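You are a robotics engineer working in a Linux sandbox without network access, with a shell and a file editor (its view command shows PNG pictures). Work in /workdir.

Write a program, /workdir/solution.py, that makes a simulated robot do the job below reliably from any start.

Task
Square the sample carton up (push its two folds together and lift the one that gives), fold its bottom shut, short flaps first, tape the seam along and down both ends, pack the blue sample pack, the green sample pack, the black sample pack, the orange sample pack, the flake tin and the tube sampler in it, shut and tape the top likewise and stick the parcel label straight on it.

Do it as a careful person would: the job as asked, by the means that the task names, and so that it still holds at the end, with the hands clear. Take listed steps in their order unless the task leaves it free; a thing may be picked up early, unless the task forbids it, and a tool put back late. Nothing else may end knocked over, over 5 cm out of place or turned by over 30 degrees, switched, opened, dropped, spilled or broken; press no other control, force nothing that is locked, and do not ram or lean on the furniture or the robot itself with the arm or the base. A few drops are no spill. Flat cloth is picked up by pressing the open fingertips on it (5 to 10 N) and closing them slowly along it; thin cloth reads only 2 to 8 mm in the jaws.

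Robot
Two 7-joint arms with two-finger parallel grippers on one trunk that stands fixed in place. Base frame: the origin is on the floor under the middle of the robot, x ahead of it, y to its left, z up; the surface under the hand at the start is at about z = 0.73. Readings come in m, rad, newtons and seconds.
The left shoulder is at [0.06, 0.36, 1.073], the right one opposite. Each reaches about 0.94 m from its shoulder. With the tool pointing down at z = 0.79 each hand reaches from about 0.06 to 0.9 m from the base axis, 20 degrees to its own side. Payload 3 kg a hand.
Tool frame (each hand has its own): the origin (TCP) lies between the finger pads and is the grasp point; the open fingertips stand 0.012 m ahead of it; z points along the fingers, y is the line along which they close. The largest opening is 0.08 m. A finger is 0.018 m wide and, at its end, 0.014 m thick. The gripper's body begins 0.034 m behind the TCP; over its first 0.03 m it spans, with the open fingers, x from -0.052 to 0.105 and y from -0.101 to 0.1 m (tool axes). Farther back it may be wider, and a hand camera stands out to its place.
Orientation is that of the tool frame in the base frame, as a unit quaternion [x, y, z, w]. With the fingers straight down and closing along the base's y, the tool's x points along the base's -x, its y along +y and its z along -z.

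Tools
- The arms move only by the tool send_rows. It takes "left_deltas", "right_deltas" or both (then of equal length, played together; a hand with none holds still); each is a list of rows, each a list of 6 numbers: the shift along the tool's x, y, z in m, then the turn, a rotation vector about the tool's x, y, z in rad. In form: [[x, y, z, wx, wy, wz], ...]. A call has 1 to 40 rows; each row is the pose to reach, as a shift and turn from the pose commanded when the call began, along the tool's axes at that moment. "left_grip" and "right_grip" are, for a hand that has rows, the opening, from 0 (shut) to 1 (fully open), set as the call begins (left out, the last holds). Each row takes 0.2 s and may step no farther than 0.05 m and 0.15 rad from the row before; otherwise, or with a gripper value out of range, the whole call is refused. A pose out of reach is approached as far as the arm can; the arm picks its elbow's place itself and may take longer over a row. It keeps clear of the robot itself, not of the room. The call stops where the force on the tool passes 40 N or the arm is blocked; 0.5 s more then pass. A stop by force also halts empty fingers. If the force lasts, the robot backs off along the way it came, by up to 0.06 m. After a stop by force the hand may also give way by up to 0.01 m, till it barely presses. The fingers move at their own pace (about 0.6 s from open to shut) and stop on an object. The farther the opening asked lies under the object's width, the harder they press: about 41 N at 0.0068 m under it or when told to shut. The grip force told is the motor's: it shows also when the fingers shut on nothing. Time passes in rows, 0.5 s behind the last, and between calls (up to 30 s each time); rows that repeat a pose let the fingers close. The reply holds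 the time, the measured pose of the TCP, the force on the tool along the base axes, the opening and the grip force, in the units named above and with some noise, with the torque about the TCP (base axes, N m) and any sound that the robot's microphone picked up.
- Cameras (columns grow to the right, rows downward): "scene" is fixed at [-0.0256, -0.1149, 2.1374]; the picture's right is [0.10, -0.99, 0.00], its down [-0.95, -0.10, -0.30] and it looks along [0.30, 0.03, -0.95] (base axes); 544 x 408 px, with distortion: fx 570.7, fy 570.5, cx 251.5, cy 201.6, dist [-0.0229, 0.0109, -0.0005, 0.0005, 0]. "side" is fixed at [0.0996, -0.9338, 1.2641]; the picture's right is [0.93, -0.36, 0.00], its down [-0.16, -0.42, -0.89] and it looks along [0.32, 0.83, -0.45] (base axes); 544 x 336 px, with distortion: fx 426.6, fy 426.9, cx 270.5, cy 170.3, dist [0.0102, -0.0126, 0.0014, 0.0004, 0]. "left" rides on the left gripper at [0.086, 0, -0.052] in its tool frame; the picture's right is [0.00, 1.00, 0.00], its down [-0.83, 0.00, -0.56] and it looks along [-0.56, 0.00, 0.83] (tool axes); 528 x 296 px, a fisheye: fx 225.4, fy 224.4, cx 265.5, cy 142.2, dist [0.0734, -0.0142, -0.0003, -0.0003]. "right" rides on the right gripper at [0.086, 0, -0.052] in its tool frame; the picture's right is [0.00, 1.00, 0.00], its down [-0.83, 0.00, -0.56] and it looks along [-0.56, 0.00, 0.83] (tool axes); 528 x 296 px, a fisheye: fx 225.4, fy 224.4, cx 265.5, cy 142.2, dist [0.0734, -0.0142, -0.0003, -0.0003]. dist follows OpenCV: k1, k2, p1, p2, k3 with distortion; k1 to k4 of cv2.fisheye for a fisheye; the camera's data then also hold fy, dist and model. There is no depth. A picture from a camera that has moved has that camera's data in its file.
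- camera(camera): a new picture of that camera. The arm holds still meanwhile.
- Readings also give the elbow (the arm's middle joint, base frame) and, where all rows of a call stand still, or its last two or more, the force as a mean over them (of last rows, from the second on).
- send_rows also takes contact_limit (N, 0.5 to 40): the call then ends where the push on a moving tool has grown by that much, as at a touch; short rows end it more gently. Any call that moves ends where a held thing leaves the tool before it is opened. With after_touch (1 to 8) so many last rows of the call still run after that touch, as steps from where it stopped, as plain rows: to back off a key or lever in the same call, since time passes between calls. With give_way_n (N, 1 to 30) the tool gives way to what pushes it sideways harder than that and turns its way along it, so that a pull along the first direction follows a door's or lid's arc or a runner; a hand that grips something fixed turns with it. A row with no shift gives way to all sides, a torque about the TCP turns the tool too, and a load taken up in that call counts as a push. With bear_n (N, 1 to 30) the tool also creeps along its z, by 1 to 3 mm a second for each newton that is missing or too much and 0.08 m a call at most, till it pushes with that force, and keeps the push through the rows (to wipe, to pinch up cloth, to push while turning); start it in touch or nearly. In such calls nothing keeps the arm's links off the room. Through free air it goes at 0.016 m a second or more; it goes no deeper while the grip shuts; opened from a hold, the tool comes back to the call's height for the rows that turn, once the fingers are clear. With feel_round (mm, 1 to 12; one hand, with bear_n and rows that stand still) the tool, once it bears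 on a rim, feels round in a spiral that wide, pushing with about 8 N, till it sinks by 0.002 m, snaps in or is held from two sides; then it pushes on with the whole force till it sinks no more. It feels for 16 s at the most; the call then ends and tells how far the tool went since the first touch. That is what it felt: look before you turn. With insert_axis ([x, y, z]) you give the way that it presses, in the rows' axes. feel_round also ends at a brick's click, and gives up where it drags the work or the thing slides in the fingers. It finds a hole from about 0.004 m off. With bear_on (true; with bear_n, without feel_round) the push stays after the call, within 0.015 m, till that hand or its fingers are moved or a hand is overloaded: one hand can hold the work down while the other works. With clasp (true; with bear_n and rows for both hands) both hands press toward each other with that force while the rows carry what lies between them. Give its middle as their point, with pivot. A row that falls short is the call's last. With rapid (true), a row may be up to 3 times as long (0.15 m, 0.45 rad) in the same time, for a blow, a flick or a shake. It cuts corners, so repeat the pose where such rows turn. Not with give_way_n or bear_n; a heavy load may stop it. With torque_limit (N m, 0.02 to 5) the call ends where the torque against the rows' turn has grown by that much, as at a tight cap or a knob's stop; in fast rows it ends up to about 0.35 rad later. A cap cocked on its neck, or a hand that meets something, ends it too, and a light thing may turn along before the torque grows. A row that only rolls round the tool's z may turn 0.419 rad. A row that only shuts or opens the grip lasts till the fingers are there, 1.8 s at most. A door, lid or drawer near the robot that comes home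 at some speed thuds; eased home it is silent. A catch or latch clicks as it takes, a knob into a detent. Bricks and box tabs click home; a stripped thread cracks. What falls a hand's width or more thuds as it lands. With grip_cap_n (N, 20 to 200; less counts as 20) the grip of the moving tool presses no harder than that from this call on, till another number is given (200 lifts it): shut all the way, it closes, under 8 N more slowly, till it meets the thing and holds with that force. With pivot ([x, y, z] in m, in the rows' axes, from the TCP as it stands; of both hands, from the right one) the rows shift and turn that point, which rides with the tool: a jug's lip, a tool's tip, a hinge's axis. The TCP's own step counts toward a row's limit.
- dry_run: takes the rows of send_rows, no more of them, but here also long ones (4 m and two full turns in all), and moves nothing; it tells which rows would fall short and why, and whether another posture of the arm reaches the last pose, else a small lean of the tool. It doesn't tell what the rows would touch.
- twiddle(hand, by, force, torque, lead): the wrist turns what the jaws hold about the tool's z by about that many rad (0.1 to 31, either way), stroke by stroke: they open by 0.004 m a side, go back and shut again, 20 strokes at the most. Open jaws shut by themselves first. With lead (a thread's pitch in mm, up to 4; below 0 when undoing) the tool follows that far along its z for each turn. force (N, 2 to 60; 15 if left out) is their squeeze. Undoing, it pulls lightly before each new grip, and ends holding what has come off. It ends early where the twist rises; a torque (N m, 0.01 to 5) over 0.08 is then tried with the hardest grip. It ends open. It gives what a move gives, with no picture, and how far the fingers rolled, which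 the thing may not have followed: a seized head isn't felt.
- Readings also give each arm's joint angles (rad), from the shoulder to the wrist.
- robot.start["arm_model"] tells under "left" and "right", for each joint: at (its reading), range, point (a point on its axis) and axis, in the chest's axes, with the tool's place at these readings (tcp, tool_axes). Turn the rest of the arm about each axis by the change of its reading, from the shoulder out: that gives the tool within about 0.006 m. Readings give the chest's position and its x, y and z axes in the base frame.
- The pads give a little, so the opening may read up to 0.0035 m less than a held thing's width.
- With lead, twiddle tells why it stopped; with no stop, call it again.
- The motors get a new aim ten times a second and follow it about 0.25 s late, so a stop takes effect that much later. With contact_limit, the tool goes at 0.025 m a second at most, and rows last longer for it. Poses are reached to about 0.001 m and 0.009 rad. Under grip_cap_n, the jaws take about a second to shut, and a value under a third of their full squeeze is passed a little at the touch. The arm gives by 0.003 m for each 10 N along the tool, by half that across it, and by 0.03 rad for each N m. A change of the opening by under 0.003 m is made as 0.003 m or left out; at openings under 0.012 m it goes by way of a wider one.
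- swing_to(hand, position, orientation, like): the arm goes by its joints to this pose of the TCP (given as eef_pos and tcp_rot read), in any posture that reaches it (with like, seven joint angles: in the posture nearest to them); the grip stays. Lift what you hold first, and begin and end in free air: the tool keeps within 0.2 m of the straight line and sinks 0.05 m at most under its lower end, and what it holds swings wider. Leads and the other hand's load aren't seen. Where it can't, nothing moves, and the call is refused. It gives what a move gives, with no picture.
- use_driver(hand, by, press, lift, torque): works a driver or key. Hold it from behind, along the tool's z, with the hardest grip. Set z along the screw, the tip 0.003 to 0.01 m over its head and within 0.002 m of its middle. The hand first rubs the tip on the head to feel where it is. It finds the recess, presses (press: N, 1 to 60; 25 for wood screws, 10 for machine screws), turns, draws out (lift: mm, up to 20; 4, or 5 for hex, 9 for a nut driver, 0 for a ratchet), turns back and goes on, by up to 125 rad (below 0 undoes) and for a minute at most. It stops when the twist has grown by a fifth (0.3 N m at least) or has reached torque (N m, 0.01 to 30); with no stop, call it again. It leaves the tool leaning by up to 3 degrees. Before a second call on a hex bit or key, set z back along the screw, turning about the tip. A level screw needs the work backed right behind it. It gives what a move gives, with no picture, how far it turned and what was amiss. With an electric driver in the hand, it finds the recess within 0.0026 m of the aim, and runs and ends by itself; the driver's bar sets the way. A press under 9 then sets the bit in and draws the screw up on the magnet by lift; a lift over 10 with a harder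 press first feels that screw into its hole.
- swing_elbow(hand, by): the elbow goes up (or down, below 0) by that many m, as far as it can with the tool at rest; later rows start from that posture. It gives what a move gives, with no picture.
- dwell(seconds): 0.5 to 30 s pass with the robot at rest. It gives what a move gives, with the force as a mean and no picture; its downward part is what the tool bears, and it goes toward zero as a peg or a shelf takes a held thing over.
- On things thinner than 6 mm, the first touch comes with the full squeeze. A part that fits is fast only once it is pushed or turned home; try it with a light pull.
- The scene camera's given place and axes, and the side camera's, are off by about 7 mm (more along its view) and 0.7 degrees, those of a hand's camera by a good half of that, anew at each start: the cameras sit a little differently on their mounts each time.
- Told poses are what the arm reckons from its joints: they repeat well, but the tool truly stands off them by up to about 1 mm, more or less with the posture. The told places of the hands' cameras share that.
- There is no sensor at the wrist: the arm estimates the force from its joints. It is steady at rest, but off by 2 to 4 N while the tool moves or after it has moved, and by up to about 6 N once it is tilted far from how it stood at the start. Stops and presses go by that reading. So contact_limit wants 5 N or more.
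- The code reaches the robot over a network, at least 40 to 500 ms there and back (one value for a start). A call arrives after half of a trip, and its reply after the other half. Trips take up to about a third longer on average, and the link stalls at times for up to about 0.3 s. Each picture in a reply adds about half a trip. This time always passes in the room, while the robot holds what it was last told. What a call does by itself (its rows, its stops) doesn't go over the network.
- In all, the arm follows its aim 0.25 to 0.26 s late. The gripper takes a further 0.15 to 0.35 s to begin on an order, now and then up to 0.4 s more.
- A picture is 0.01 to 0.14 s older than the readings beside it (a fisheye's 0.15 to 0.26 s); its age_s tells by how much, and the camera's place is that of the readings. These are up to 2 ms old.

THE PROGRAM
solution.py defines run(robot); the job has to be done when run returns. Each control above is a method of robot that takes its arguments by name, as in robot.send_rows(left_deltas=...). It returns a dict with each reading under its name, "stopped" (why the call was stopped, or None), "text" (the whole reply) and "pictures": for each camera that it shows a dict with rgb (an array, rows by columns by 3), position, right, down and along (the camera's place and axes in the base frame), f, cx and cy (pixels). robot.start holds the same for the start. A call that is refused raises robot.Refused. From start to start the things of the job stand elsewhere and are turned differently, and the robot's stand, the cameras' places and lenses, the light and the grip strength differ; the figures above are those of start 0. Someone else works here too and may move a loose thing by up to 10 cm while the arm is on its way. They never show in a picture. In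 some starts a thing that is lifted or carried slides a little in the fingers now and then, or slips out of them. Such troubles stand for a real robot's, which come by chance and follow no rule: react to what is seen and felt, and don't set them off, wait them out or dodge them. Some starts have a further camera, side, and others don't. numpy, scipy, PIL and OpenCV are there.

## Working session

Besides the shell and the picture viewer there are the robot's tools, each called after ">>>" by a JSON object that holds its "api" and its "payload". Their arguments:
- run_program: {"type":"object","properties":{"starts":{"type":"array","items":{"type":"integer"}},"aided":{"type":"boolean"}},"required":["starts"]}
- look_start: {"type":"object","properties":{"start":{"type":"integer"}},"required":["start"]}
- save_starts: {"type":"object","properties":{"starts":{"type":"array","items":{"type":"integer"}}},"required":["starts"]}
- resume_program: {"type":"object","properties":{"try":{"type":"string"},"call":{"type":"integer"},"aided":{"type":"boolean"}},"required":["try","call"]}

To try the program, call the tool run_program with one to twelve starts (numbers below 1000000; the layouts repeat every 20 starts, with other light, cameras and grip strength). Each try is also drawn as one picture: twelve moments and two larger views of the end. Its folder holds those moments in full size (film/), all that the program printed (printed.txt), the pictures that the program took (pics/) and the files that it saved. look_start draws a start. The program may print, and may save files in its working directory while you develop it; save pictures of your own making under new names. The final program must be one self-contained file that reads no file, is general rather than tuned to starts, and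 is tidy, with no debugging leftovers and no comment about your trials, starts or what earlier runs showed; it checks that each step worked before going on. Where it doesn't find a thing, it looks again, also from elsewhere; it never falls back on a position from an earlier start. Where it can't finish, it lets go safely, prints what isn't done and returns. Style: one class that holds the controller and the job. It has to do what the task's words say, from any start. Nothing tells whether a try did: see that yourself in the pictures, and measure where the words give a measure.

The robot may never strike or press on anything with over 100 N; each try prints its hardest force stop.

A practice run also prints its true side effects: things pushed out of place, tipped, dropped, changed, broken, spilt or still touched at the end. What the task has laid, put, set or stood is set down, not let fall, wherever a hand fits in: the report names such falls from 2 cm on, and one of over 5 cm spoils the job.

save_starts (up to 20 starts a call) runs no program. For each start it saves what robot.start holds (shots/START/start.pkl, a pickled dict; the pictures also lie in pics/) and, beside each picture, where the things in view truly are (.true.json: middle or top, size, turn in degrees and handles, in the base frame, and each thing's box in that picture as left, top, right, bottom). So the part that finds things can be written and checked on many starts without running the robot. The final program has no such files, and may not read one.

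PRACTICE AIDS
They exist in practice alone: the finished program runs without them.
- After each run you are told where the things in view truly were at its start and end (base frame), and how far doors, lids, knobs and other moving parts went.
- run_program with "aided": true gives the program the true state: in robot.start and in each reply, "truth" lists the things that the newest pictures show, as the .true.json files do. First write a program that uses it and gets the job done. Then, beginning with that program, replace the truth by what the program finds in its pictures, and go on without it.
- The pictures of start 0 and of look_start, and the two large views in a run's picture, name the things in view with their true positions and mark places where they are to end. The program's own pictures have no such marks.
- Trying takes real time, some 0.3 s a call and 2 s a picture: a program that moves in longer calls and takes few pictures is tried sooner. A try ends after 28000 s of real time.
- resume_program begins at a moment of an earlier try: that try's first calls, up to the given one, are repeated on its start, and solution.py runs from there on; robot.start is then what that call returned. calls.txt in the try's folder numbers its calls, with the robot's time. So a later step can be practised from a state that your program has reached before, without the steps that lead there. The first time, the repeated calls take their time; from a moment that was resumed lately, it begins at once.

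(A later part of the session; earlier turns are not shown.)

```bash
cd /workdir; cat src/p0_head* src/p0b_ways*
```

```text
"""Set up, pack, tape and label the sample carton with two arms and their hand cameras."""
import re
from collections import Counter
from contextlib import suppress
from functools import partial
from itertools import pairwise, product
from operator import itemgetter

import cv2
import numpy as np
from scipy.spatial.transform import Rotation

X, Y, Z = np.eye(3)
HANDS = ('left', 'right')
OUTWARD = {'left': Y, 'right': -Y}
OTHER = {'left': 'right', 'right': 'left'}
SHOULDERS = {hand: (0.06, 0, 1.073) + OUTWARD[hand] * 0.36 for hand in HANDS}
SHOULDER_GIRTH = 0.135

# Sizes of the things of the job, in metres.
TABLE = 0.73
CLEAR = 1.08
LENGTH, WIDTH, WALL, FLAP, CARD = 0.23, 0.16, 0.101, 0.08, 0.0033
BOARD = (0.33, 0.22, 0.011)
FEEDER = 0.075
LABEL = (0.114, 0.076)
PACK = (0.103, 0.056, 0.023)

# The tape gun as it lies, from the middle of its handle (x forward, y toward its roll), and that point's height.
DISC, ROLLER, GRIP = np.array([[0.1305, 0.026, 0], [0.234, -0.033, 0], [0.062, 0, -0.002]])
GUN_LEVEL, HANDLE = 0.759, (0.1265, 0.0217, 0.026)
SEAT = (GRIP, np.diag([-1.0, 1, -1]))

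# Ways to shift the gun a little, the least first, where the hand does not fit over its handle.
GUN_SHIFTS = 0.01 * np.array(sorted(((x, y, 0) for x in range(5) for y in range(-2, 5) if np.hypot(x, y) <= 4), key=np.linalg.norm))

# Ways to shift one of the goods, the least first, where the fingers do not fit in beside it.
GOODS_SHIFTS = 0.006 * np.array(sorted(product(range(-8, 9), range(-8, 9), [0]), key=np.linalg.norm))

# Ways to shift the standing carton as it is turned round, the least first.
CARTON_SHIFTS = 0.025 * np.array(sorted(product(range(-3, 4), range(-3, 4), [0]), key=np.linalg.norm))

# Heights over the table: the rim of the carton standing on its flaps and on its bottom, and where it is clasped.
HIGH_RIM, LOW_RIM, CLASP = 0.1815, 0.104, 0.121
BITE = 0.012

# What is known of the carton: x, y, its turn and its corner's angle; once it stands, also its upper flaps' angles and its rim's height.
CORNER, LONG, SHORT, RIM = 3, slice(4, 8, 2), slice(5, 8, 2), 8

# Ways to slide the flat carton, the shortest first; where the fingers go at its folds, and its outline.
SLIDES = sorted(product(np.r_[-0.05:0.02:0.005, 0.02:0.09:0.02], np.arange(-6, 7) * 0.015, range(-30, 31, 10)),
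                key=lambda slide: np.linalg.norm(np.multiply(slide, (1, 1, 0.002))))
FINGER_ROOM = np.r_[np.linspace((-0.137, -0.045, 0), (-0.137, 0.045, 0), 9), np.linspace((0.298, -0.016, 0), (0.298, 0.016, 0), 4)]
FLAT_ROOM = np.array([*FINGER_ROOM, *product(np.linspace(-0.112, 0.262, 20), np.linspace(-0.13, 0.13, 9), [0])])

# Round the standing carton: its walls, and the tips of its spread flaps.
FOOTPRINT = np.array([*product(np.linspace(-0.118, 0.118, 9), np.linspace(-0.083, 0.083, 7), [0])])
WINGS = np.array([*product((-0.115, 0.115), (-0.15, 0.15), [0]), *product((-0.185, 0.185), (-0.08, 0.08), [0])])

# Ways to lean on the carton: the turn from the seam, the lean and the camera's side.
FAR_END_HOLDS = [(180, 12, 1), (180, 12, -1), (180, 0, 1), (180, 0, -1), (180, 25, -1)]
NEAR_END_HOLDS = list(product((90, 45), (25,), (1, -1)))
FOLDS = list(product((-1, 1), (1, -1), HANDS))
ENDS = {'far end', 'near end'}
LEGS = ENDS | {'seam', 'cut'}
LABEL_ROLLS, LABEL_ASIDE, LAYS = (0, 15, 30, 40), 0.04, list(product((1, -1), (-1, 1)))
PINCHES = list(product(HANDS[::-1], (0, 25, -25), (1, -1)))

# Colours as log(red / green), log(blue / green) and log(green), taken from those of the table top.
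CARD_HUE, WHITE_HUE = (0.32, -0.19), (0.16, 0.06)
PAINTS = {'table': (0, 0, -0.1), 'card': (0.35, -0.17, 0), 'shaded card': (0.35, -0.1, -1), 'white': (0.18, 0.09, 0.55),
          'blue': (-0.13, 0.56, -0.3), 'green': (-0.36, -0.1, 0), 'black': (0.18, 0.14, -0.75), 'orange': (0.75, -0.55, 0),
          'wine': (0.88, 0.14, -0.5)}

# The goods: name, size, the paint that marks each besides white, the least share of its top in this paint, and how far it is squeezed.
GOODS = (*((f'{paint} sample pack', PACK, paint, 0.25, 0.0035) for paint in ('blue', 'green', 'black', 'orange')),
         ('flake tin', (0.08, 0.056, 0.024), 'white', 0.7, 0.0035), ('tube sampler', (0.106, 0.045, 0.033), 'wine', 0.12, 0.002))

# Tool frame: the fingertips' lead over the TCP, the wrist's distance behind it, the hand camera's place and line of sight.
TIP, WRIST = 0.012, 0.207
EYE, SIGHT = np.array([0.086, 0.0, -0.052]), np.array([-0.56, 0.0, 0.828])

# Balls that fill the held gun and the hand (place in the tool frame, radius) and the forearm (back from the wrist, inward, radius).
HAND_BALLS = np.array([[-0.08, 0.026, 0, 0.06], [-0.175, -0.02, 0, 0.04], [0.1, 0, 0, 0.02]]
                      + [[0, y, -0.057, 0.023] for y in np.linspace(-0.08, 0.08, 7)]
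                      + [[0, y, -0.085, 0.028] for y in np.linspace(-0.072, 0.072, 5)]
                      + [[-0.033, 0, -0.066, 0.022], [0.092, 0, -0.069, 0.022], [0, 0, -0.14, 0.048], [0, 0, -0.19, 0.05],
                         [0, 0, -0.24, 0.052]])
ARM_BALLS = np.array([[0, 0, 0.062], [0, 0.075, 0.055], [0.07, 0.085, 0.05], [0.13, 0.06, 0.055], [0.2, 0.02, 0.085],
                      [0.28, 0, 0.085]])
LADEN = np.r_[HAND_BALLS[:, 3], ARM_BALLS[:, 2], 0.07, 0.095]
BARE = np.r_[-1, -1, -1, LADEN[3:]]
BOWS = np.array([0 * Z, Z, -X, X, Y, -Y, Z - X, Z + X, -1.5 * X]) * 0.15
SEEDS = np.array([[0, 0.2, 0, 2.2, twist, 1, roll] for twist in (-1.5, 0, 1.5) for roll in (-2.6, -0.8, 1)])


def vec(*values):
    return np.array(values, float)


def unit(v):
    return v / np.linalg.norm(v, axis=-1, keepdims=True)


def heading(degrees):
    return vec(np.cos(np.radians(degrees)), np.sin(np.radians(degrees)), 0)


def wrap(angle, period=360):
    return (angle + period / 2) % period - period / 2


def spin(axis, degrees):
    return Rotation.from_rotvec(unit(axis) * np.radians(degrees)).as_matrix()


def rotvec(matrix):
    return Rotation.from_matrix(matrix).as_rotvec()


def frame(z, x):
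    """Axes with the given z, and x as near to the given one as can be."""
    z = unit(z)
    x = unit(x - z * (x @ z))
    return np.column_stack([x, np.cross(z, x), z])


def lean(toward, degrees, camera):
    """A tool that points down, its wrist leaning to one side, its camera on the given side."""
    angle = np.radians(degrees)
    return frame(-Z * np.cos(angle) - toward * np.sin(angle), camera)


def at_tips(point, axes):
    return point - axes[:, 2] * TIP, axes


def shifted(pose, shift):
    return pose[0] + shift, pose[1]


def carried(pose, pivot, turn, shift):
    """A pose that is turned about a point and then shifted."""
    return pivot + shift + turn @ (pose[0] - pivot), turn @ pose[1]


def raised(hand, pose, *heights):
    """Poses so much higher, and so much farther out that the wrist keeps its distance from the shoulder."""
    way = []
    for height in heights:
        wrist = pose[0] + Z * height - pose[1][:, 2] * WRIST - SHOULDERS[hand]
        lack = np.sqrt(max(0.325 ** 2 - wrist[2] ** 2, 0)) - np.hypot(*wrist[:2])
        way.append(shifted(pose, Z * height + unit(wrist * (1, 1, 0)) * np.clip(lack, 0, max(height, 0) / 2)))
    return way


def filled(plan, step, turn):
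    """A plan with so many poses put in between that no hand steps or turns by more than given."""
    rows = {hand: [] for hand in plan}
    for starts, ends in pairwise(zip(*plan.values())):
        legs = [(end[0] - start[0], rotvec(end[1] @ start[1].T)) for start, end in zip(starts, ends)]
        count = 1 + int(max(max(np.linalg.norm(shift) / step, np.linalg.norm(twist) / turn) for shift, twist in legs))
        for hand, start, (shift, twist) in zip(plan, starts, legs):
            rows[hand] += [carried(start, start[0], Rotation.from_rotvec(twist * part).as_matrix(), shift * part)
                           for part in np.arange(1, count + 1) / count]
    return rows


def portion(plan, first, last=None):
    return {hand: way[first:last] for hand, way in plan.items()}


def joined(*plans):
    return {hand: [pose for plan in plans for pose in plan[hand]] for hand in plans[0]}


def viewpoint(target, azimuth, tilt, distance):
    """A hand whose camera looks at the target from one side; at a tilt of -34 it looks straight down."""
    axes = lean(heading(azimuth), tilt, heading(azimuth))
    return target - axes @ (SIGHT * distance + EYE), axes


def axes_at(place, height):
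    """The point at a height over a place (x, y, turn), and the directions along and across it."""
    return vec(*place[:2], TABLE + height), heading(place[2]), heading(place[2] + 90)


def placed(points, place):
    """Points round a thing that lies at a place, just so high over the table that they meet what stands on it."""
    return vec(*place[:2], TABLE + 0.024) + points @ spin(Z, -place[2])


def block(middle, axes, size):
    """A box as five rows: its middle, its three axes and its half sizes."""
    return np.array([middle, *axes, np.asarray(size) / 2])


def level_block(x, y, yaw, foot, size):
    along = heading(yaw)
    return block(vec(x, y, foot + size[2] / 2), (along, np.cross(Z, along), Z), size)


def carton_blocks(middle, along, across, up, corner, upper, lower):
    """The walls and flaps of the carton. Flap angles go round from the long side at -across."""
    slant = along * np.cos(np.radians(corner)) + across * np.sin(np.radians(corner))
    square = across * np.cos(np.radians(corner)) - along * np.sin(np.radians(corner))
    sides = ((along, -across, -slant * WIDTH, LENGTH), (slant, -square, along * LENGTH, WIDTH),
             (along, across, slant * WIDTH, LENGTH), (slant, square, -along * LENGTH, WIDTH))
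    blocks = []
    for (run, out, offset, length), *angles in zip(sides, upper, lower):
        centre = middle + offset / 2
        blocks.append(block(centre + out * CARD / 2, (run, out, up), (length + CARD, CARD, WALL)))
        hinge = WALL / 2 - (CARD if length == WIDTH else 0)
        for end, angle in zip((up, -up), np.radians(angles)):
            reach = end * np.cos(angle) - out * np.sin(angle)
            face = out * np.cos(angle) + end * np.sin(angle)
            blocks.append(block(centre + end * hinge + reach * FLAP / 2 + face * CARD / 2,
                                (run, face, reach), (length - CARD, CARD, FLAP)))
    return np.array(blocks)


def carton_shape(x, y, yaw, corner, *standing):
    """The carton lying on its long wall, whose middle is at x, y, or standing there."""
    along, across, angle = heading(yaw), heading(yaw + 90), np.radians(corner)
    if standing:
        *flaps, rim = standing
        return carton_blocks(vec(x, y, TABLE + rim - WALL / 2), along, across, Z, corner, flaps, [90 * (rim < WALL + FLAP / 2)] * 4)
    middle = vec(x, y, TABLE + CARD) + (along * np.cos(angle) + Z * np.sin(angle)) * WIDTH / 2
    return carton_blocks(middle, along, Z, across, corner, [0] * 4, [0] * 4)


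def flat_blocks(foot, size):
    """The shape of a box of this size that lies at x, y with some turn."""
    return lambda x, y, yaw: level_block(x, y, yaw, foot, size)[None]


def gun_blocks(x, y, yaw):
    """The red parts of the tape gun as it lies: its handle, and the disc at x, y on its roll."""
    handle = vec(x, y, 0) - spin(Z, yaw) @ (DISC - (0.007, 0, 0))
    return np.array([level_block(*handle[:2], yaw, GUN_LEVEL - 0.013, HANDLE)]
                    + [level_block(x, y, turn, GUN_LEVEL + 0.021, (0.07, 0.0139, 0.002)) for turn in np.arange(8) * 22.5])


def leaflet_blocks(x, y, yaw, depth=0.002):
    """The leaflet, which leans back from its foot at x, y, and so much of the room behind it."""
    up = Z * np.cos(np.radians(27)) + heading(yaw) * np.sin(np.radians(27))
    back = np.cross(heading(yaw + 90), up)
    return block(vec(x, y, TABLE) + up * 0.1485 + back * depth / 2, (heading(yaw + 90), back, up), (0.42, depth, 0.297))[None]


def distances(points, blocks):
    """How far each point is from the nearest of the blocks."""
    beyond = np.abs(np.einsum('bij,...bj->...bi', blocks[:, 1:4], points[..., None, :] - blocks[:, 0])) - blocks[:, 4]
    return np.linalg.norm(np.maximum(beyond, 0), axis=-1).min(-1)


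def meets(eye, rays, blocks):
    """Which of the rays from the eye meet any of the blocks."""
    start = np.einsum('bij,bj->bi', blocks[:, 1:4], eye - blocks[:, 0])
    step = np.einsum('bij,nj->nbi', blocks[:, 1:4], rays) + 1e-12
    one, other = (-blocks[:, 4] - start) / step, (blocks[:, 4] - start) / step
    enter, leave = np.minimum(one, other).max(2), np.maximum(one, other).min(2)
    return ((enter < leave) & (leave > 0)).any(1)


def slid(lying, ahead, aside, turn):
    """The flat carton when its middle is shifted along its own axes, and it is turned about that."""
    shift = spin(Z, lying[2]) @ (WIDTH / 2 + ahead, aside, 0) - heading(lying[2] + turn) * WIDTH / 2
    return lying + (*shift[:2], turn, 0)


def drag_plan(lying, goal, turn):
    """Both hands come down on the flat carton, on a line that is turned so far from its length, and slide it to the goal."""
    def hands(place, *heights):
        top = vec(*place[:2], TABLE + 0.012) + heading(place[2]) * WIDTH / 2
        return astride(top, heading(place[2] + turn), [(0.1, height, 5) for height in heights])

    return joined(hands(lying, 0.1 + WIDTH * np.sin(np.radians(lying[CORNER])), 0.008), *(hands(place, 0.008) for place in np.linspace(lying, goal, 4)[1:]), hands(goal, 0.06))


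def squaring_plan(lying, pusher, tilt):
    """One hand stands at the fold that stays. The other pushes the fold that gives, and lifts it on its arc.

    Both lean a little at first, to push on the layers of card that make the carton open. Later the steep wall
    rolls on the body of the hand that stands, which rises with it and moves the carton on. In the last two poses
    that hand takes over on the upper wall, leaning away from the other arm.
    """
    root, along, across = axes_at(lying, 0)
    angles = np.array([lying[CORNER]] * 3 + [angle for angle in (10, 20, 30, 40, 50, 60, 70, 80, 86, 92) if angle > lying[CORNER] + 3])
    sine, cosine = np.sin(np.radians(angles)), np.cos(np.radians(angles))
    hinge = np.maximum(0.008, 0.052 + CARD * sine - 0.075 * cosine)
    stop, over = -LENGTH / 2 - 0.005 - hinge[0], np.r_[0.025, 0.002, 0 * angles[2:]]
    press = np.r_[0, 0, np.interp(angles[2:], (2, 10, 30, 65, 93), (0.01, 0.009, 0.002, 0.004, 0.003))]
    aheads = stop + hinge + LENGTH + WIDTH * cosine + 0.009 + CARD * sine - press + np.r_[0.0105, 0.0105, 0 * angles[2:]]
    heights = WIDTH * sine - np.interp(angles, (70, 92), (0, 0.003)) + over
    lifts, parts = np.maximum(0.075 * sine - 0.061, 0) + over + 0.001, np.interp(angles, (20, 45), (1, 0))
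    pushing = [at_tips(root + along * ahead + Z * height, spin(across, -11 * part) @ lean(across, tilt * part, along))
               for ahead, height, part in zip(aheads, heights, parts)]
    standing = [at_tips(root + along * (stop + push) + Z * lift, lean(-along, 5 * part, -along)) for push, lift, part in zip(press, lifts, parts)]
< truncated lines 300-325 >
...                                         for reach in np.minimum(outside, (0.088, 0.06, 0.035))]
    for angle, radius in ((0, 0.061), (15, 0.06), (30, 0.06), (45, 0.053), (60, 0.045), (75, 0.045), (94, 0.045)):
        sine, cosine = np.sin(np.radians(angle)), np.cos(np.radians(angle))
        points.append((half - radius * sine + 0.013 * cosine, 0.004 + radius * cosine + 0.006 * sine, np.clip(angle, 5, tilt)))
    return points


# Works of both hands astride the carton: at which flaps, their opening, their points and the points to leave by.
SPREAD_LONG, SPREAD_SHORT = (LONG, 0.048, *spreading(WIDTH / 2)), (SHORT, 0.048, *spreading(LENGTH / 2))
FOLD_SHORT = (SHORT, 0.048, closing(LENGTH / 2, 0.028, 15) + [(0.074, -0.034, 15)], [(0.08, 0.02, 15), (0.15, 0.13, 10)])
FOLD_LONG = (LONG, 0, closing(WIDTH / 2, 0.088, 30), [(0.05, 0.05, 30), (0.1, 0.14, 30)])

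# The works by which the carton is slid: they press on its long flaps, where these are spread or else on top.
OPEN_HOLDS = [(LONG, 0.048, [(0.13, height, 10) for height in (0.1, 0.05, -0.01)], [(0.13, 0.1, 10)])]
TOP_HOLDS = [(SHORT, 0.072, [(0.085, height, 15) for height in (0.12, 0.065, 0.009, 0.006, 0.004, 0.002)], [(0.085, 0.1, 15)]),
             (LONG, 0.08, [(0.09, 0.12, 20), (0.068, 0.055, 20), (0.054, 0.018, 20), *((0.051, height, 20) for height in (0.008, 0.005, 0.003))],
              [(0.06, 0.06, 20), (0.1, 0.13, 20)])]


def work_plan(rim, places, work, flip):
    """Both hands do a work on the carton at the first place, slide it through the others, and leave it."""
    flaps, opening, points, leave = work
    stages = [(places[0], points), *((place, points[-1:]) for place in places[1:]), (places[-1], leave)]
    return joined(*(astride(vec(*place[:2], TABLE + rim), heading(place[2] + flip + 90 * (flaps is LONG)), points, 0 if opening else 10)
                    for place, points in stages))


def work_plans(rim, places, *works):
    return [work_plan(rim, places, work, flip) for work in works for flip in (0, 180)]


def slide_places(start, goal):
    return np.linspace(start[:3], (*goal[:2], start[2] + wrap(goal[2] - start[2], 180)), 5)


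def long_flap_stages(rim, along, across, end, side, holder):
    """One hand, open, comes down on both short flaps while the other still keeps its own down by the hinge.

    That holder is tilted, to bear on the stack with the tin and spare the tube. The other hand then shuts the long
    flap that faces it, and the holder the one on its own side.
    Each stage is a hand, its way, its opening, the length of its steps and the force with which it then bears.
    """
    axes = spin(across, 8.5) @ lean(across * side, 15, across * side)
    along, across, helper = along * end, across * side, OTHER[holder]
    closers = [beside(rim, out, closing(WIDTH / 2, 0.088, tilt)) for out, tilt in ((across, 30), (-across, 38))]
    hold = [at_tips(rim + along * ahead + across * 0.036 + Z * height, axes)
            for ahead, height in ((0.03, 0.11), (0.014, 0.068), (0.01, 0.03), (0.002, -0.008))]
    return [(helper, beside(rim - across * 0.02, -along, [(0.085, 0.014, 35), (0.098, 0.009, 40), (0.098, 0.005, 40)]), 0.048, 0.006, 0),
            (holder, beside(rim, along, [(0.095, 0.06, 15), (0.11, 0.12, 0)]) + hold[:2], 0.08, 0.04, 0),
            (holder, hold[2:], 0.08, 0.008, 20),
            (helper, beside(rim, -along, [(0.13, 0.07, 40), (0.19, 0.12, 20)])
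             + beside(rim, unit(-along - across), [(0.22, 0.12, 10)]) + closers[1][:2], 0.048, 0.04, 0),
            (helper, closers[1][2:], 0.048, 0.008, 18),
            (holder, [shifted(hold[-1], across * 0.04 + Z * 0.09)] + closers[0][:2], 0.048, 0.03, 0),
            (holder, closers[0][2:], 0.048, 0.008, 0)]


def short_flap_plan(rim, along, end, holder):
    return astride(rim, along * end * OUTWARD[holder][1], closing(LENGTH / 2, 0.088, 15) + [(0.074, -0.004, 15)])


def folding_plan(rim, along, across, end, side, holder):
    """The chief poses of both hands as they shut the top."""
    plan = {hand: way[:2] + way[5::3] for hand, way in short_flap_plan(rim, along, end, holder).items()}
    poses = {hand: way[-1] for hand, way in plan.items()}
    for hand, way, _, step, _ in long_flap_stages(rim, along, across, end, side, holder):
        for poses[hand] in way[::-3][::-1] if step < 0.02 else way:
            plan = {each: plan[each] + [pose] for each, pose in poses.items()}
    return joined(plan, astride(rim, across * side * OUTWARD[holder][1], FOLD_LONG[3]))


def pressing(point, toward, tilt, camera):
    """A hand that comes down to press on a point, leaning to one side, with its camera on that side (1) or not (-1)."""
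    return [at_tips(point + Z * height, lean(toward, tilt, toward * camera)) for height in (0.1, 0.008)]


def gun_grip(place, seat=SEAT):
    """The hand on the tape gun that lies with its disc at x, y and some turn."""
    turn = spin(Z, place[2])
    return vec(*place[:2], GUN_LEVEL) + turn @ (seat[0] - DISC), turn @ seat[1]


def gun_taking(place):
    """The hand comes down behind the gun's roll and moves up to it, where it bears the gun's weight best."""
    return [shifted(gun_grip(place), Z * height - heading(place[2]) * back) for height, back in ((0.042, 0.009), (0, 0.009), (0, 0))]


def gun_nip(place, pitch, height=0):
    """The fingertips on just the top of the gun's handle, the hand leaning forward."""
    forward = heading(place[2])
    return at_tips(gun_grip(place)[0] - forward * 0.02 + Z * (0.007 + height), lean(forward, pitch, -forward))


def tumbling_plan(handle, goal, hand, camera):
    """A hand stands the upturned gun on its nose by the end of its handle, swings it past upright and lays it down at the goal."""
    def arc(middle, yaw, side, *steps):
        forward = heading(yaw)
        nose = vec(*middle[:2], TABLE) + forward * 0.242
        return [(nose + spin(np.cross(Z, forward), angle) @ (Z * 0.021 - forward * 0.287) + Z * lift, lean(-forward, tilt, forward * side))
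                for angle, tilt, lift in steps]

    up = arc(handle, handle[2], camera, (0, 0, 0.08), (0, 0, 0), (25, 0, 0), (50, 0, 0), (70, 0, 0), (80, 0, 0.06))
    down = arc(gun_blocks(*goal)[0, 0], goal[2], -camera,
               (80, 0, 0.06), (75, 40, 0.05), (75, 40, 0.008), (55, 40, 0.003), (35, 20, 0.005), (15, 0, 0.007), (0, 0, 0.008))
    return {hand: up[:2] + filled({hand: up[1:] + down}, 0.2, 0.6)[hand]}


def stroke(rim, along, points, seat=SEAT):
    """The right hand with the tape gun: the roller's place along the seam, its height over the rim, the gun's pitch."""
    way = []
    for ahead, height, pitch in points:
        gun = spin(np.cross(Z, along), pitch) @ np.column_stack([along, Z, np.cross(along, Z)])
        way.append((rim + along * ahead + Z * height + gun @ (seat[0] - ROLLER), gun @ seat[1]))
    return way


def rolling(*contacts):
    """Points of a stroke at which the roller presses on the carton. The wrist gives mostly across the gun."""
    points = []
    for ahead, height, normal, pitch, force in contacts:
        out, soft = heading(normal)[:2], heading(80 - pitch)[:2]
        points.append((*vec(ahead, height) + out * (0.0125 - 0.00025 * force) - soft * (soft @ out) * 0.00115 * force, pitch))
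    return points


END = LENGTH / 2 + CARD
FAR_END = [(0.15, 0.1, 85), (0.152, -0.058, 90)] + rolling(
    (END, -0.058, 0, 90, 9), (END, -0.004, 0, 89, 9), (END - 0.001, 0, 30, 87, 8), (END - 0.003, 0.002, 60, 85, 10),
    (END - 0.005, CARD, 90, 82, 12), (0.085, CARD, 90, 77, 13))
SEAM = rolling((0.02, CARD, 90, 57, 14), (-0.09, CARD, 90, 46, 13))
NEAR_EDGE = rolling((0.005 - END, CARD, 90, 44, 11), (0.003 - END, 0.002, 120, 43, 4)) + [(-0.134, 0.003, 43)]
CUT = rolling(*((-END, -0.056, 180, pitch, 8) for pitch in (38, 47, 50, 53, 56)))
GUN_AWAY = [(-0.15, -0.05, 48), (-0.155, 0.1, 55)]


def near_end(pitch):
    return [(-0.136, -0.008, pitch + 4)] + rolling((-END, -0.008, 180, pitch + 4, 10), (-END, -0.056, 180, pitch, 12.5))


def whole_stroke(rim, along, pitch):
    return {'right': stroke(rim, along, [*FAR_END[:2], FAR_END[-1], *near_end(pitch)[::2], CUT[2], *GUN_AWAY])}


def leaving(pose, away):
    """The left hand rises off the carton and goes aside."""
    return [shifted(pose, shift) for shift in (Z * 0.03, Z * 0.08 + away * 0.08, Z * 0.15 + Y * 0.2)]


def far_end_plan(rim, along, turn, tilt, camera):
    """The left hand comes down on the near end and leaves again, while the gun goes up the far end."""
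    high, low = pressing(rim - along * 0.075, spin(Z, turn) @ along, tilt, camera)
    return {'left': [high, low, low, low, *leaving(low, np.cross(Z, along) - along * 0.7)[1:]],
            'right': stroke(rim, along, itemgetter(0, 1, 4, 7, 7, 7)(FAR_END))}


def near_end_plan(rim, along, pitch, turn, tilt, camera):
    """The left hand comes down on the far end and leaves again, while the gun goes down the near end."""
    high, low = pressing(rim + along * 0.07 + np.cross(Z, along) * 0.035, spin(Z, turn) @ along, tilt, camera)
    return {'left': [high, low, low, low, *leaving(low, np.cross(Z, along))[1:]],
            'right': stroke(rim, along, [SEAM[-1], SEAM[-1], near_end(pitch)[-1], CUT[2], GUN_AWAY[1], GUN_AWAY[1]])}


def clasp_pose(point, out, up, tilt):
    """A hand whose open fingertips stand on the wall that faces out, leaning about their edge toward up."""
    axes = frame(-out * np.cos(np.radians(tilt)) - up * np.sin(np.radians(tilt)), -up)
    edge = 0.009 * np.sign(tilt)
    return point + up * edge - axes @ vec(-edge, 0, TIP), axes


def turn_over_plan(foot, out):
    """Both hands clasp the carton between its long walls, the left at out, and roll it over."""
    steps = [(0, CLASP + 0.1, 0.04), (0, CLASP, 0.025), (0, CLASP, 0.008), (0, CLASP, 0)]
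    for angle in range(0, 181, 15):
        cosine, sine = np.cos(np.radians(angle)), np.sin(np.radians(angle))
        lowest = max(CLASP * cosine, (CLASP - WALL - FLAP) * cosine) + END * sine
        steps.append((angle, max(lowest + 0.02, 0.19 * min(angle, 180 - angle, 60) / 60), 0))
    steps += [(180, WALL + FLAP + CARD - CLASP + lift, gap) for lift, gap in ((0, 0), (0, 0.025), (0.16, 0.04))]
    return {hand: [clasp_pose(foot + Z * height + out * (WIDTH / 2 + CARD + gap) * side, out * side, spin(out, angle) @ Z,
                              np.interp(angle, (30, 150), (10, -13)))
                   for angle, height, gap in steps] for hand, side in zip(HANDS, (1, -1))}


def stand_up_plan(lying, goal, hand, slant, camera, flip=0):
    """A hand pinches the lying carton by its upper bottom flap, tips it upright and sets it down at the goal."""
    run, foot = heading(lying[2]), vec(*goal[:2], TABLE)
    axis, corner = np.cross(Z, run), np.radians(lying[3])
    middle = vec(*lying[:2], TABLE + CARD) + (run * np.cos(corner) + Z * np.sin(corner)) * WIDTH / 2
    tip = 2 * middle - vec(*lying[:2], TABLE + CARD / 2) - axis * (WALL / 2 + FLAP)
    pinch = (tip + axis * 0.013, frame(spin(Z, slant) @ axis, run * camera))
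    yaw = wrap(goal[2] - lying[2] + flip)
    way = [shifted(pinch, -axis * 0.035 + Z * 0.1), shifted(pinch, -axis * 0.035), pinch]
    for tipped, height, part in ((0, 0.11, 0), (30, 0.17, 0), (60, 0.19, 0.2), (90, 0.18, 0.5), (90, 0.16, 1), (90, 0.1315, 1)):
        place = middle + (foot - middle) * part
        way.append(carried(pinch, middle, spin(Z, yaw * part) @ spin(run, -tipped), vec(*place[:2], TABLE + height) - middle))
    return {hand: way}


def gripping(point, camera):
    """A hand over one of the goods, its camera raised so far that it clears the carton's wall later."""
    return at_tips(point, lean(-camera, 20, camera))


def packing_way(place, index, side):
    """A hand lowers one of the goods on its stack, leaning so that it clears that end of the carton.

    The two stacks grow by turns. Over the second the hand leans less, to clear the first.
    """
    (_, width, height), second, (foot, along, across) = GOODS[index][1], index % 2, axes_at(place, 0)
    out, camera, level = along * (1 - 2 * second), across * side, 2 * CARD + PACK[2] * (index // 2)
    tilt = spin(np.cross(out, Z), 20 if second else 24)
    edge = foot + camera * 0.004 + out * ((0.039 if second else 0.045) - width / 2) + Z * (level + 0.002)
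    pose = carried(gripping(edge + out * width / 2 + Z * (height - BITE), camera), edge, tilt, 0)
    return [shifted(pose, -out * aside + Z * lift) for aside, lift in ((0.018, 0.22 - level), (0.012, 0.06), (0.005, 0.02), (0, 0))]


def label_pinch(place, roll):
    """The right hand slips a finger under the label's free end and lifts that end; shut, it then peels the label off."""
    forward = heading(place[2])
    end = vec(*place[:2], TABLE + FEEDER) - forward * LABEL[0] / 2
    axes = lean(-forward, 35, np.cross(Z, forward)) @ spin(Y, roll)
    steps = ((0, -0.05, 0.08), (0.002, 0, 0.0265), (0.0224, 0, -0.0025), (0.027, 0, 0.018), (0.028, 0, 0.04), (0.03, 0, 0.07), (0.06, 0, 0.17))
    return {'right': [at_tips(end + spin(Z, place[2]) @ step, axes) for step in steps]}


def label_arc(place, roll, end, side):
    """The right hand sets the hanging label's far end down on the carton, beside the seam, and swings the rest about it."""
    top, along, across = axes_at(place, LOW_RIM + CARD)
    spot, along = top + across * side * LABEL_ASIDE, along * end
    axes = lean(-along, 20, np.cross(Z, along)) @ spin(Y, roll)
    end = spot + along * LABEL[0] / 2 + (Z * 0.94 - along * 0.34) * 0.02
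    steps = ((76, 0.1), (76, 0.02), (76, -0.002), (62, -0.001), (48, -0.001), (34, -0.001), (20, -0.001), (8, -0.001), (0, -0.002))
    return {'right': [at_tips(end + spin(np.cross(Z, along), angle) @ along * -0.076 + Z * lift, axes) for angle, lift in steps]}


# Stages of the job at a place of the carton: each is a list of plans, of which one has to be within reach.

def work_stages(rim, works, place):
    for work in works:
        yield work_plans(rim, [place], work)


def bottom_stages(lying, pinches, place):
    yield from work_stages(HIGH_RIM, (FOLD_SHORT, SPREAD_LONG, FOLD_LONG), place)
    yield [stand_up_plan(lying, place, *pinch) for pinch in pinches]


def taping_stages(height, pitch, place):
    rim, along, _ = axes_at(place, height)
    yield [whole_stroke(rim, along, pitch)]
    yield [far_end_plan(rim, along, *hold) for hold in FAR_END_HOLDS]
    yield [near_end_plan(rim, along, pitch, *hold) for hold in NEAR_END_HOLDS]


def turning_stages(place):
    foot, _, across = axes_at(place, 0)
    yield [{hand: way[:2] + way[4:-3:2] + way[-3:] for hand, way in turn_over_plan(foot, across * np.sign(across[1])).items()}]
    yield work_plans(LOW_RIM, [place], SPREAD_LONG)


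def packing_stages(place):
    for index in (0, 1):
        yield [{'left': packing_way(place, index, side)} for side in (1, -1)]


def top_stages(place):
    yield [folding_plan(*axes_at(place, LOW_RIM), *fold) for fold in FOLDS]


def label_stages(roll, place):
    yield [label_arc(place, roll, *lay) for lay in LAYS]
```

```bash
cd /workdir; cat src/p1_move*
```

```text
class OutOfReach(RuntimeError):
    """An arm cannot take a pose."""


class Packer:
    """The controller of the two arms, and the job that they do."""

    def __init__(self, robot):
        self.robot = robot
        self.troubles = (RuntimeError, ValueError, robot.Refused)
        self.reading = dict(robot.start)
        self.aim = {hand: self.pose(hand) for hand in HANDS}
        chest, axes = np.array(robot.start['chest position']), np.array(robot.start['chest axes'])
        self.arms = {hand: dict(at=np.array(model['at']), range=np.array(model['range']),
                                point=chest + model['point'] @ axes, axis=unit(model['axis'] @ axes),
                                tcp=chest + model['tcp'] @ axes, tool=(model['tool_axes'] @ axes).T)
                     for hand, model in robot.start['arm_model'].items() if hand in HANDS}
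        self.mount = {hand: np.zeros(6) for hand in HANDS}
        self.table_hue = {}
        self.things = {'table': level_block(0.6, 0, 0, TABLE - 0.1, (2, 3, 0.1))[None],
                       'stand': level_block(0, 0, 0, TABLE, (0.35, 1, 0.025))[None]}
        self.places, self.goods, self.held = {}, {}, {}
        self.carton = self.former = self.views = self.wrist_roll = self.way_back = None
        self.seat, self.untaped, self.strength, self.sounds = SEAT, set(LEGS), 0, ''
        self.alarmed = self.gun_out = False
        self.stowed = Counter()

    # ------------------------------------------------------------------ readings

    def pose(self, hand):
        return vec(*self.reading[hand + '_eef_pos']), Rotation.from_quat(self.reading[hand + '_tcp_rot']).as_matrix()

    def force(self, hand):
        return vec(*self.reading[hand + '_ft_force'])

    def opening(self, hand):
        return self.reading[hand + '_opening']

    def joints(self, hand):
        return vec(*self.reading[hand + '_joint angles'])

    def call(self, control, **arguments):
        reply = getattr(self.robot, control)(**arguments)
        self.reading.update(reply)
        self.sounds += reply.get('text', '').partition('heard:')[2].partition('\n')[0]
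        return reply

    # ------------------------------------------------------------------ planning

    def forward(self, hand, postures):
        """For each posture: the tool's place and axes, and a point on each joint's axis with that axis."""
        arm = self.arms[hand]
        turn, shift, points, lines = np.tile(np.eye(3), (len(postures), 1, 1)), np.zeros((len(postures), 3)), [], []
        for point, axis, angle in zip(arm['point'], arm['axis'], (postures - arm['at']).T[..., None, None]):
            cross = np.cross(np.eye(3), axis)
            points.append(turn @ point + shift)
            lines.append(turn @ axis)
            turn = turn @ (np.eye(3) + np.sin(angle) * cross + (1 - np.cos(angle)) * (cross @ cross))
            shift = points[-1] - turn @ point
        return turn @ arm['tcp'] + shift, turn @ arm['tool'], np.stack(points, 1), np.stack(lines, 1)

    def solve(self, hand, places, axes, postures, lift):
        """The postures that the given ones pass into at these poses, with the elbows lifted or not, and whether they reach them."""
        low, high = self.arms[hand]['range'].T
        for remaining in range(30 if lift else 9, 0, -1):
            at, turned, points, lines = self.forward(hand, postures)
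            miss = np.c_[places - at, 0.15 * np.cross(turned, axes, axis=1).sum(2)]
            if not lift and np.abs(miss).max() < 0.001:
                break
            slopes = np.concatenate([np.cross(lines, at[:, None] - points), 0.3 * lines], 2)
            ease = -0.3 * ((2 * postures - low - high) / (high - low)) ** 7
            ease[:, :3] += np.cross(lines[:, :3], points[:, 3:4] - points[:, :3])[..., 2]
            ease *= lift and remaining > 3
            for _ in range(2):
                rest = miss[..., None] - slopes.transpose(0, 2, 1) @ ease[..., None]
                change = ease + (slopes @ np.linalg.solve(slopes.transpose(0, 2, 1) @ slopes + 1e-4 * np.eye(6), rest))[..., 0]
                stuck = np.where(change > 0, postures >= high, postures <= low)
                slopes[stuck] = 0
                if not stuck.any():
                    break
            postures = np.clip(postures + change / np.maximum(np.abs(change).max(1, keepdims=True) / 0.4, 1), low, high)
        return postures, (np.linalg.norm(miss, axis=1) < 0.002) & ((turned * axes).sum((1, 2)) > 2.9)

    def freedom(self, hand, postures):
        """How far from awkward the postures are: 0 at worst, 1 is plenty. Other joints make up for one at its end, but not for the elbow."""
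        low, high = self.arms[hand]['range'].T
        _, _, upper_roll, elbow, _, wrist, _ = postures.T
        return np.minimum.reduce([np.clip(np.minimum(postures - low, high - postures).min(1) / 0.3, 0.3, 1), (high[3] - elbow) / 0.3,
                                  (elbow - 0.65) / 0.3, (wrist + 0.1) / 0.5, (2.2 - np.abs(upper_roll)) / 0.8])

    def balls(self, hand, postures):
        """Middles of the balls that fill the hand and the arm; the last is the elbow."""
        at, turned, points, lines = self.forward(hand, postures)
        forearm = lines[:, 4] * np.sign(((points[:, 4] - points[:, 3]) * lines[:, 4]).sum(1, keepdims=True))
        links = [points[:, 5] - forearm * back - lines[:, 5] * inward * OUTWARD[hand][1] for back, inward, _ in ARM_BALLS]
        links += [points[:, 2] * 0.6 + points[:, 1] * 0.4, points[:, 3]]
        return np.concatenate([at[:, None] + HAND_BALLS[:, :3] @ turned.transpose(0, 2, 1), np.stack(links, 1)], 1)

    def radii(self, hand, laden=False):
        return LADEN if hand == 'right' and (laden or self.held.get(hand) == 'gun') else BARE

    def clearance(self, points):
        """How far each point is from the nearest of the things that stand around."""
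        return distances(points, np.concatenate(list(self.things.values())))

    def rate(self, hand, ways, seeds, laden):
        """For each pose of each way of a hand, begun from the best of the seeds: the room left, the posture and the balls."""
        postures, rooms, tracks = [np.tile(seeds, (len(ways), 1))], [], []
        for poses in zip(*ways):
            places, axes = (np.repeat(part, len(seeds), 0) for part in zip(*poses))
            posture, reached = self.solve(hand, places, axes, postures[-1], seeds is SEEDS and not tracks)
            postures.append(posture)
            tracks.append(self.balls(hand, posture))
            gaps = self.clearance(tracks[-1])
            gaps[:, :3] = np.minimum(gaps[:, :3], np.linalg.norm((tracks[-1][:, :3] - SHOULDERS[hand])[..., :2], axis=2) - SHOULDER_GIRTH)
            gap = (gaps - self.radii(hand, laden)).min(1)
            rooms.append(np.minimum.reduce([np.where(reached, self.freedom(hand, posture), -2), gap / 0.03 + 0.3,
                                            (tracks[-1][:, -1, 2] - 1.05) / 0.1]))
        effort = np.abs(postures[1] - self.joints(hand)).sum(1)
        best = (np.min(rooms, 0) - 0.01 * effort).reshape(len(ways), -1).argmax(1) + np.arange(len(ways)) * len(seeds)
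        return [np.array(each)[:, best] for each in (rooms, postures[1:], tracks)]

    def rate_plans(self, plans, starts=None, alone=False, laden=False):
        """The room that each pose of each plan leaves to joints' ends, things and the other arm, and the postures.

        A plan is a way for one hand or both. It begins near the postures given by starts(hand), or else in the best ones.
        """
        rooms, postures = [], {}
        tracks = {hand: self.balls(hand, self.joints(hand)[None])[None] for hand in HANDS}
        for hand in plans[0]:
            seeds = starts(hand)[None] if starts else SEEDS
            room, postures[hand], tracks[hand] = self.rate(hand, [plan[hand] for plan in plans], seeds, laden)
            rooms.append(room)
        if not alone or len(postures) == 2:
            reach = self.radii('right', laden) + BARE[:, None]
            rooms.append([(np.linalg.norm(left[:, :, None] - right[:, None], axis=3) - reach).min((1, 2)) / 0.03 + 0.3
                          for left, right in zip(*np.broadcast_arrays(tracks['left'], tracks['right']))])
        return np.min(rooms, 0), postures

    def least_rooms(self, plans, **options):
        """The least room that each plan leaves. An idle hand is taken to go aside, unless it holds something."""
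        room = np.zeros(len(plans))
        for hands in {frozenset(plan) for plan in plans}:
            alike = [index for index, plan in enumerate(plans) if set(plan) == hands]
            room[alike] = self.rate_plans([plans[index] for index in alike], alone=hands >= set(self.held), **options)[0].min(0)
        return room

    def rank(self, build, variants, enough=0.8, least=-0.5, **options):
        """The few variants whose plans leave most room; of those that leave enough, the first ones."""
        variants = list(variants)
        room = np.full(len(variants), -2.0)
        for first in range(0, len(variants), 32):
            if room.max() < enough:
                room[first:first + 32] = self.least_rooms([build(*variant) for variant in variants[first:first + 32]], **options)
        if room.max(initial=-2) < least:
            raise OutOfReach('it is out of reach')
        order = np.argsort(0.1 * np.linspace(0, 1, len(room)) - np.minimum(room, enough))[:4]
        self.note('rank', variants[order[0]], room[order])
        return [variants[index] for index in order if room[index] >= min(0.4, room[order[0]])]

    # ------------------------------------------------------------------ moving

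    def move(self, plan, grip=None, step=0.045, turn=0.14, rest=0, **options):
        """Take one hand or both through their poses. Tells whether a touch ended it."""
        rows = filled({hand: [self.aim[hand], *way, *way[-1:] * rest] for hand, way in plan.items()}, step, turn)
        grips = grip if isinstance(grip, dict) else dict.fromkeys(plan, grip)
        options.update({hand + '_grip': float(width / 0.08) for hand, width in grips.items() if width is not None})
        while any(rows.values()):
            for hand, way in portion(rows, 0, 40).items():
                place, axes = self.aim[hand]
                options[hand + '_deltas'] = [np.r_[(p - place) @ axes, rotvec(axes.T @ a)].tolist() for p, a in way]
            reply = self.call('send_rows', **options)
            stopped, short = reply['stopped'] or '', re.search(r'out of reach.*?row (\d+)', reply['text'])
            done, missed = int(short[1]) if short else 40, 0
            for hand, way in portion(rows, 0, done).items():
                self.aim[hand] = self.pose(hand) if short or stopped or 'bear_n' in options else way[-1]
                missed = max(missed, np.linalg.norm(self.aim[hand][0] - way[-1][0]), 0.12 * np.linalg.norm(self.aim[hand][1] - way[-1][1]))
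            if 'contact_limit' in options and 'the force on the tool' in stopped:
                return True
            self.held = {hand: thing for hand, thing in self.held.items() if f'({hand} hand): the held thing left' not in reply['text']}
            if stopped:
                raise RuntimeError(stopped)
            if short and missed > 0.012:
                raise OutOfReach('a pose was out of reach')
            rows = filled({hand: [self.aim[hand], *way[done:]] for hand, way in rows.items()}, 0.049, 0.149)
        return False

    def shift(self, hand, by, **options):
        return self.move({hand: [shifted(self.aim[hand], by)]}, **options)

    def squeeze(self, hand, width):
        self.move({hand: [self.aim[hand]]}, grip=width, rest=5)
        self.strength = max(self.strength, self.reading[hand + '_grip_force'])
        return self.opening(hand)

    def release(self, hand, width):
        self.held.pop(hand, None)
        self.squeeze(hand, width)

    def bear(self, hand, force, within=0.022):
        """Press down with this force, on what must lie so near, and go on doing so."""
        start, axes = self.aim[hand]
        self.move({hand: [(start, axes)]}, rest=11, bear_n=force, bear_on=True, insert_axis=(-axes[2]).tolist())
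        if np.linalg.norm(self.aim[hand][0] - start) > within:
            raise RuntimeError('the carton was not under the hand')

    def carry(self, plan, **options):
        """Go through a plan with the carton in the hands. After a trouble, take it back to where the plan began."""
        try:
            self.move(portion(plan, 1), **options)
        except self.troubles:
            place, axes = self.aim['right' if 'right' in plan else 'left']
            apart = [np.linalg.norm(p - place) + 0.1 * np.linalg.norm(a - axes) for p, a in plan.get('right') or plan['left']]
            self.move({hand: way[max(np.argmin(apart) - 1, 0)::-1] for hand, way in plan.items()}, **options)
            raise

    def swing(self, plan):
        """One hand after the other goes by its joints into the best posture for a plan, over its start if it can, and then there."""
        for hand, best in self.rate_plans([plan], alone=True)[1].items():
            place, axes = plan[hand][0]
            ends = [vec(*place[:2], max(place[2], CLEAR - sunk)) + aside
                    for sunk in (-0.06, 0, 0.07, 0.14) for aside in (OUTWARD[hand] * 0.1, *BOWS / 2)]
            ways = [{hand: [(point, axes) for point in np.linspace(place, end, 7)]} for end in ends]
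            rooms, postures = self.rate_plans(ways, lambda _: best[0, 0])
            self.rise(hand)
            for pick in np.argsort(0.005 * np.arange(len(ends)) - np.minimum(rooms[1:].min(0), 0.3) - np.minimum(rooms[-1], 0.5))[:6]:
                with suppress(self.robot.Refused):
                    self.call('swing_to', hand=hand, position=ends[pick].tolist(), like=postures[hand][-1, pick].tolist(),
                              orientation=Rotation.from_matrix(axes).as_quat().tolist())
                    break
            else:
                raise RuntimeError('the arm found no way')
            self.aim[hand] = self.pose(hand)
            self.move({hand: plan[hand][:1]})

    def lift_elbows(self, hands):
        """Elbows drift aside as the arms move; the plans count on their being up."""
        for hand in hands:
            now, (place, axes) = self.joints(hand)[None], self.pose(hand)
            best = self.solve(hand, place[None], axes[None], now, True)[0]
            if abs(best - now)[0, 2] > 0.25:
                self.note('elbow', now, best)
                self.call('swing_elbow', hand=hand, by=0.004 + float(np.ptp(self.balls(hand, np.r_[now, best])[:, -1, 2])))
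                self.note('elbow', self.joints(hand))

    def glide(self, plan, grip=None, spare=0.1):
        """Go to where a plan begins, straight or in a bow, if the way there and the plan leave nearly the room that they can."""
        self.lift_elbows(plan)
        straight = filled({hand: [self.aim[hand], way[0]] for hand, way in plan.items()}, 0.04, 0.13)
        count = max(map(len, straight.values()))
        bends = np.sin(np.linspace(0, np.pi, count + 1))
        routes = [{hand: [shifted(pose, bow * bend) for pose, bend in zip([self.aim[hand], *way], bends)]
                   for hand, way in straight.items()} for bow in BOWS]
        rooms = self.rate_plans([joined(route, filled(plan, 0.2, 0.5)) for route in routes], self.joints)[0]
        there = rooms[1:count + 1].min(0)
        good = ((there >= np.clip(rooms[[0, count]].min(0), -0.5, 0.4) - spare)
                & (rooms[count:].min(0) >= min(0.4, self.rate_plans([plan], alone=True)[0].min()) - spare))
        if good.any():
            self.move(portion(routes[np.where(good, np.minimum(there, 0.4) - 0.01 * np.arange(len(BOWS)), -9).argmax()], 1), grip)
            self.lift_elbows(plan)
            self.aim.update({hand: self.pose(hand) for hand in plan})
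        return good.any()

    def rise(self, hand):
        """Lift a hand clear of all things. One that gets stuck well over the table has to swing from there."""
        height = CLEAR - self.aim[hand][0][2]
        way = raised(hand, self.aim[hand], *np.linspace(0, height, 4))
        try:
            if height > 0.02 and not self.glide({hand: way[-1:]}):
                self.move({hand: way})
        except OutOfReach:
            if self.aim[hand][0][2] < TABLE + 0.14:
                raise

    def park(self, hand):
        home = {hand: [(vec(0.42, 0, 1.1) + OUTWARD[hand] * 0.5, frame(-Z, -X))]}
        if np.linalg.norm(self.aim[hand][0] - home[hand][0][0]) > 0.02:
            self.rise(hand)
            if not self.glide(home):
                self.swing(home)

    def approach(self, plan, grip=None, others=()):
        """Bring the hands through free air to where a plan begins, or one of the others if that spares a swing. Gives that plan."""
        for hand in set(HANDS) - {*plan, *self.held}:
            self.park(hand)
        for spare, choice in product((0.1, 0.35) if set(plan) & set(self.held) else (0.1,), (plan, *others)):
            if set(choice) == set(plan) and self.glide(choice, grip, spare):
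                return choice
        for hand in list(plan)[1:]:
            self.park(hand)
        self.swing(plan)
        self.move(portion(plan, 0, 1), grip)
        return plan

    def begin(self, build, variants, grip=None, **options):
        """Bring the hands to the start of one of the best variants of a plan. Gives that plan."""
        best, *others = (build(*variant) for variant in self.rank(build, variants, **options))
        return self.approach(best, grip, others)
```

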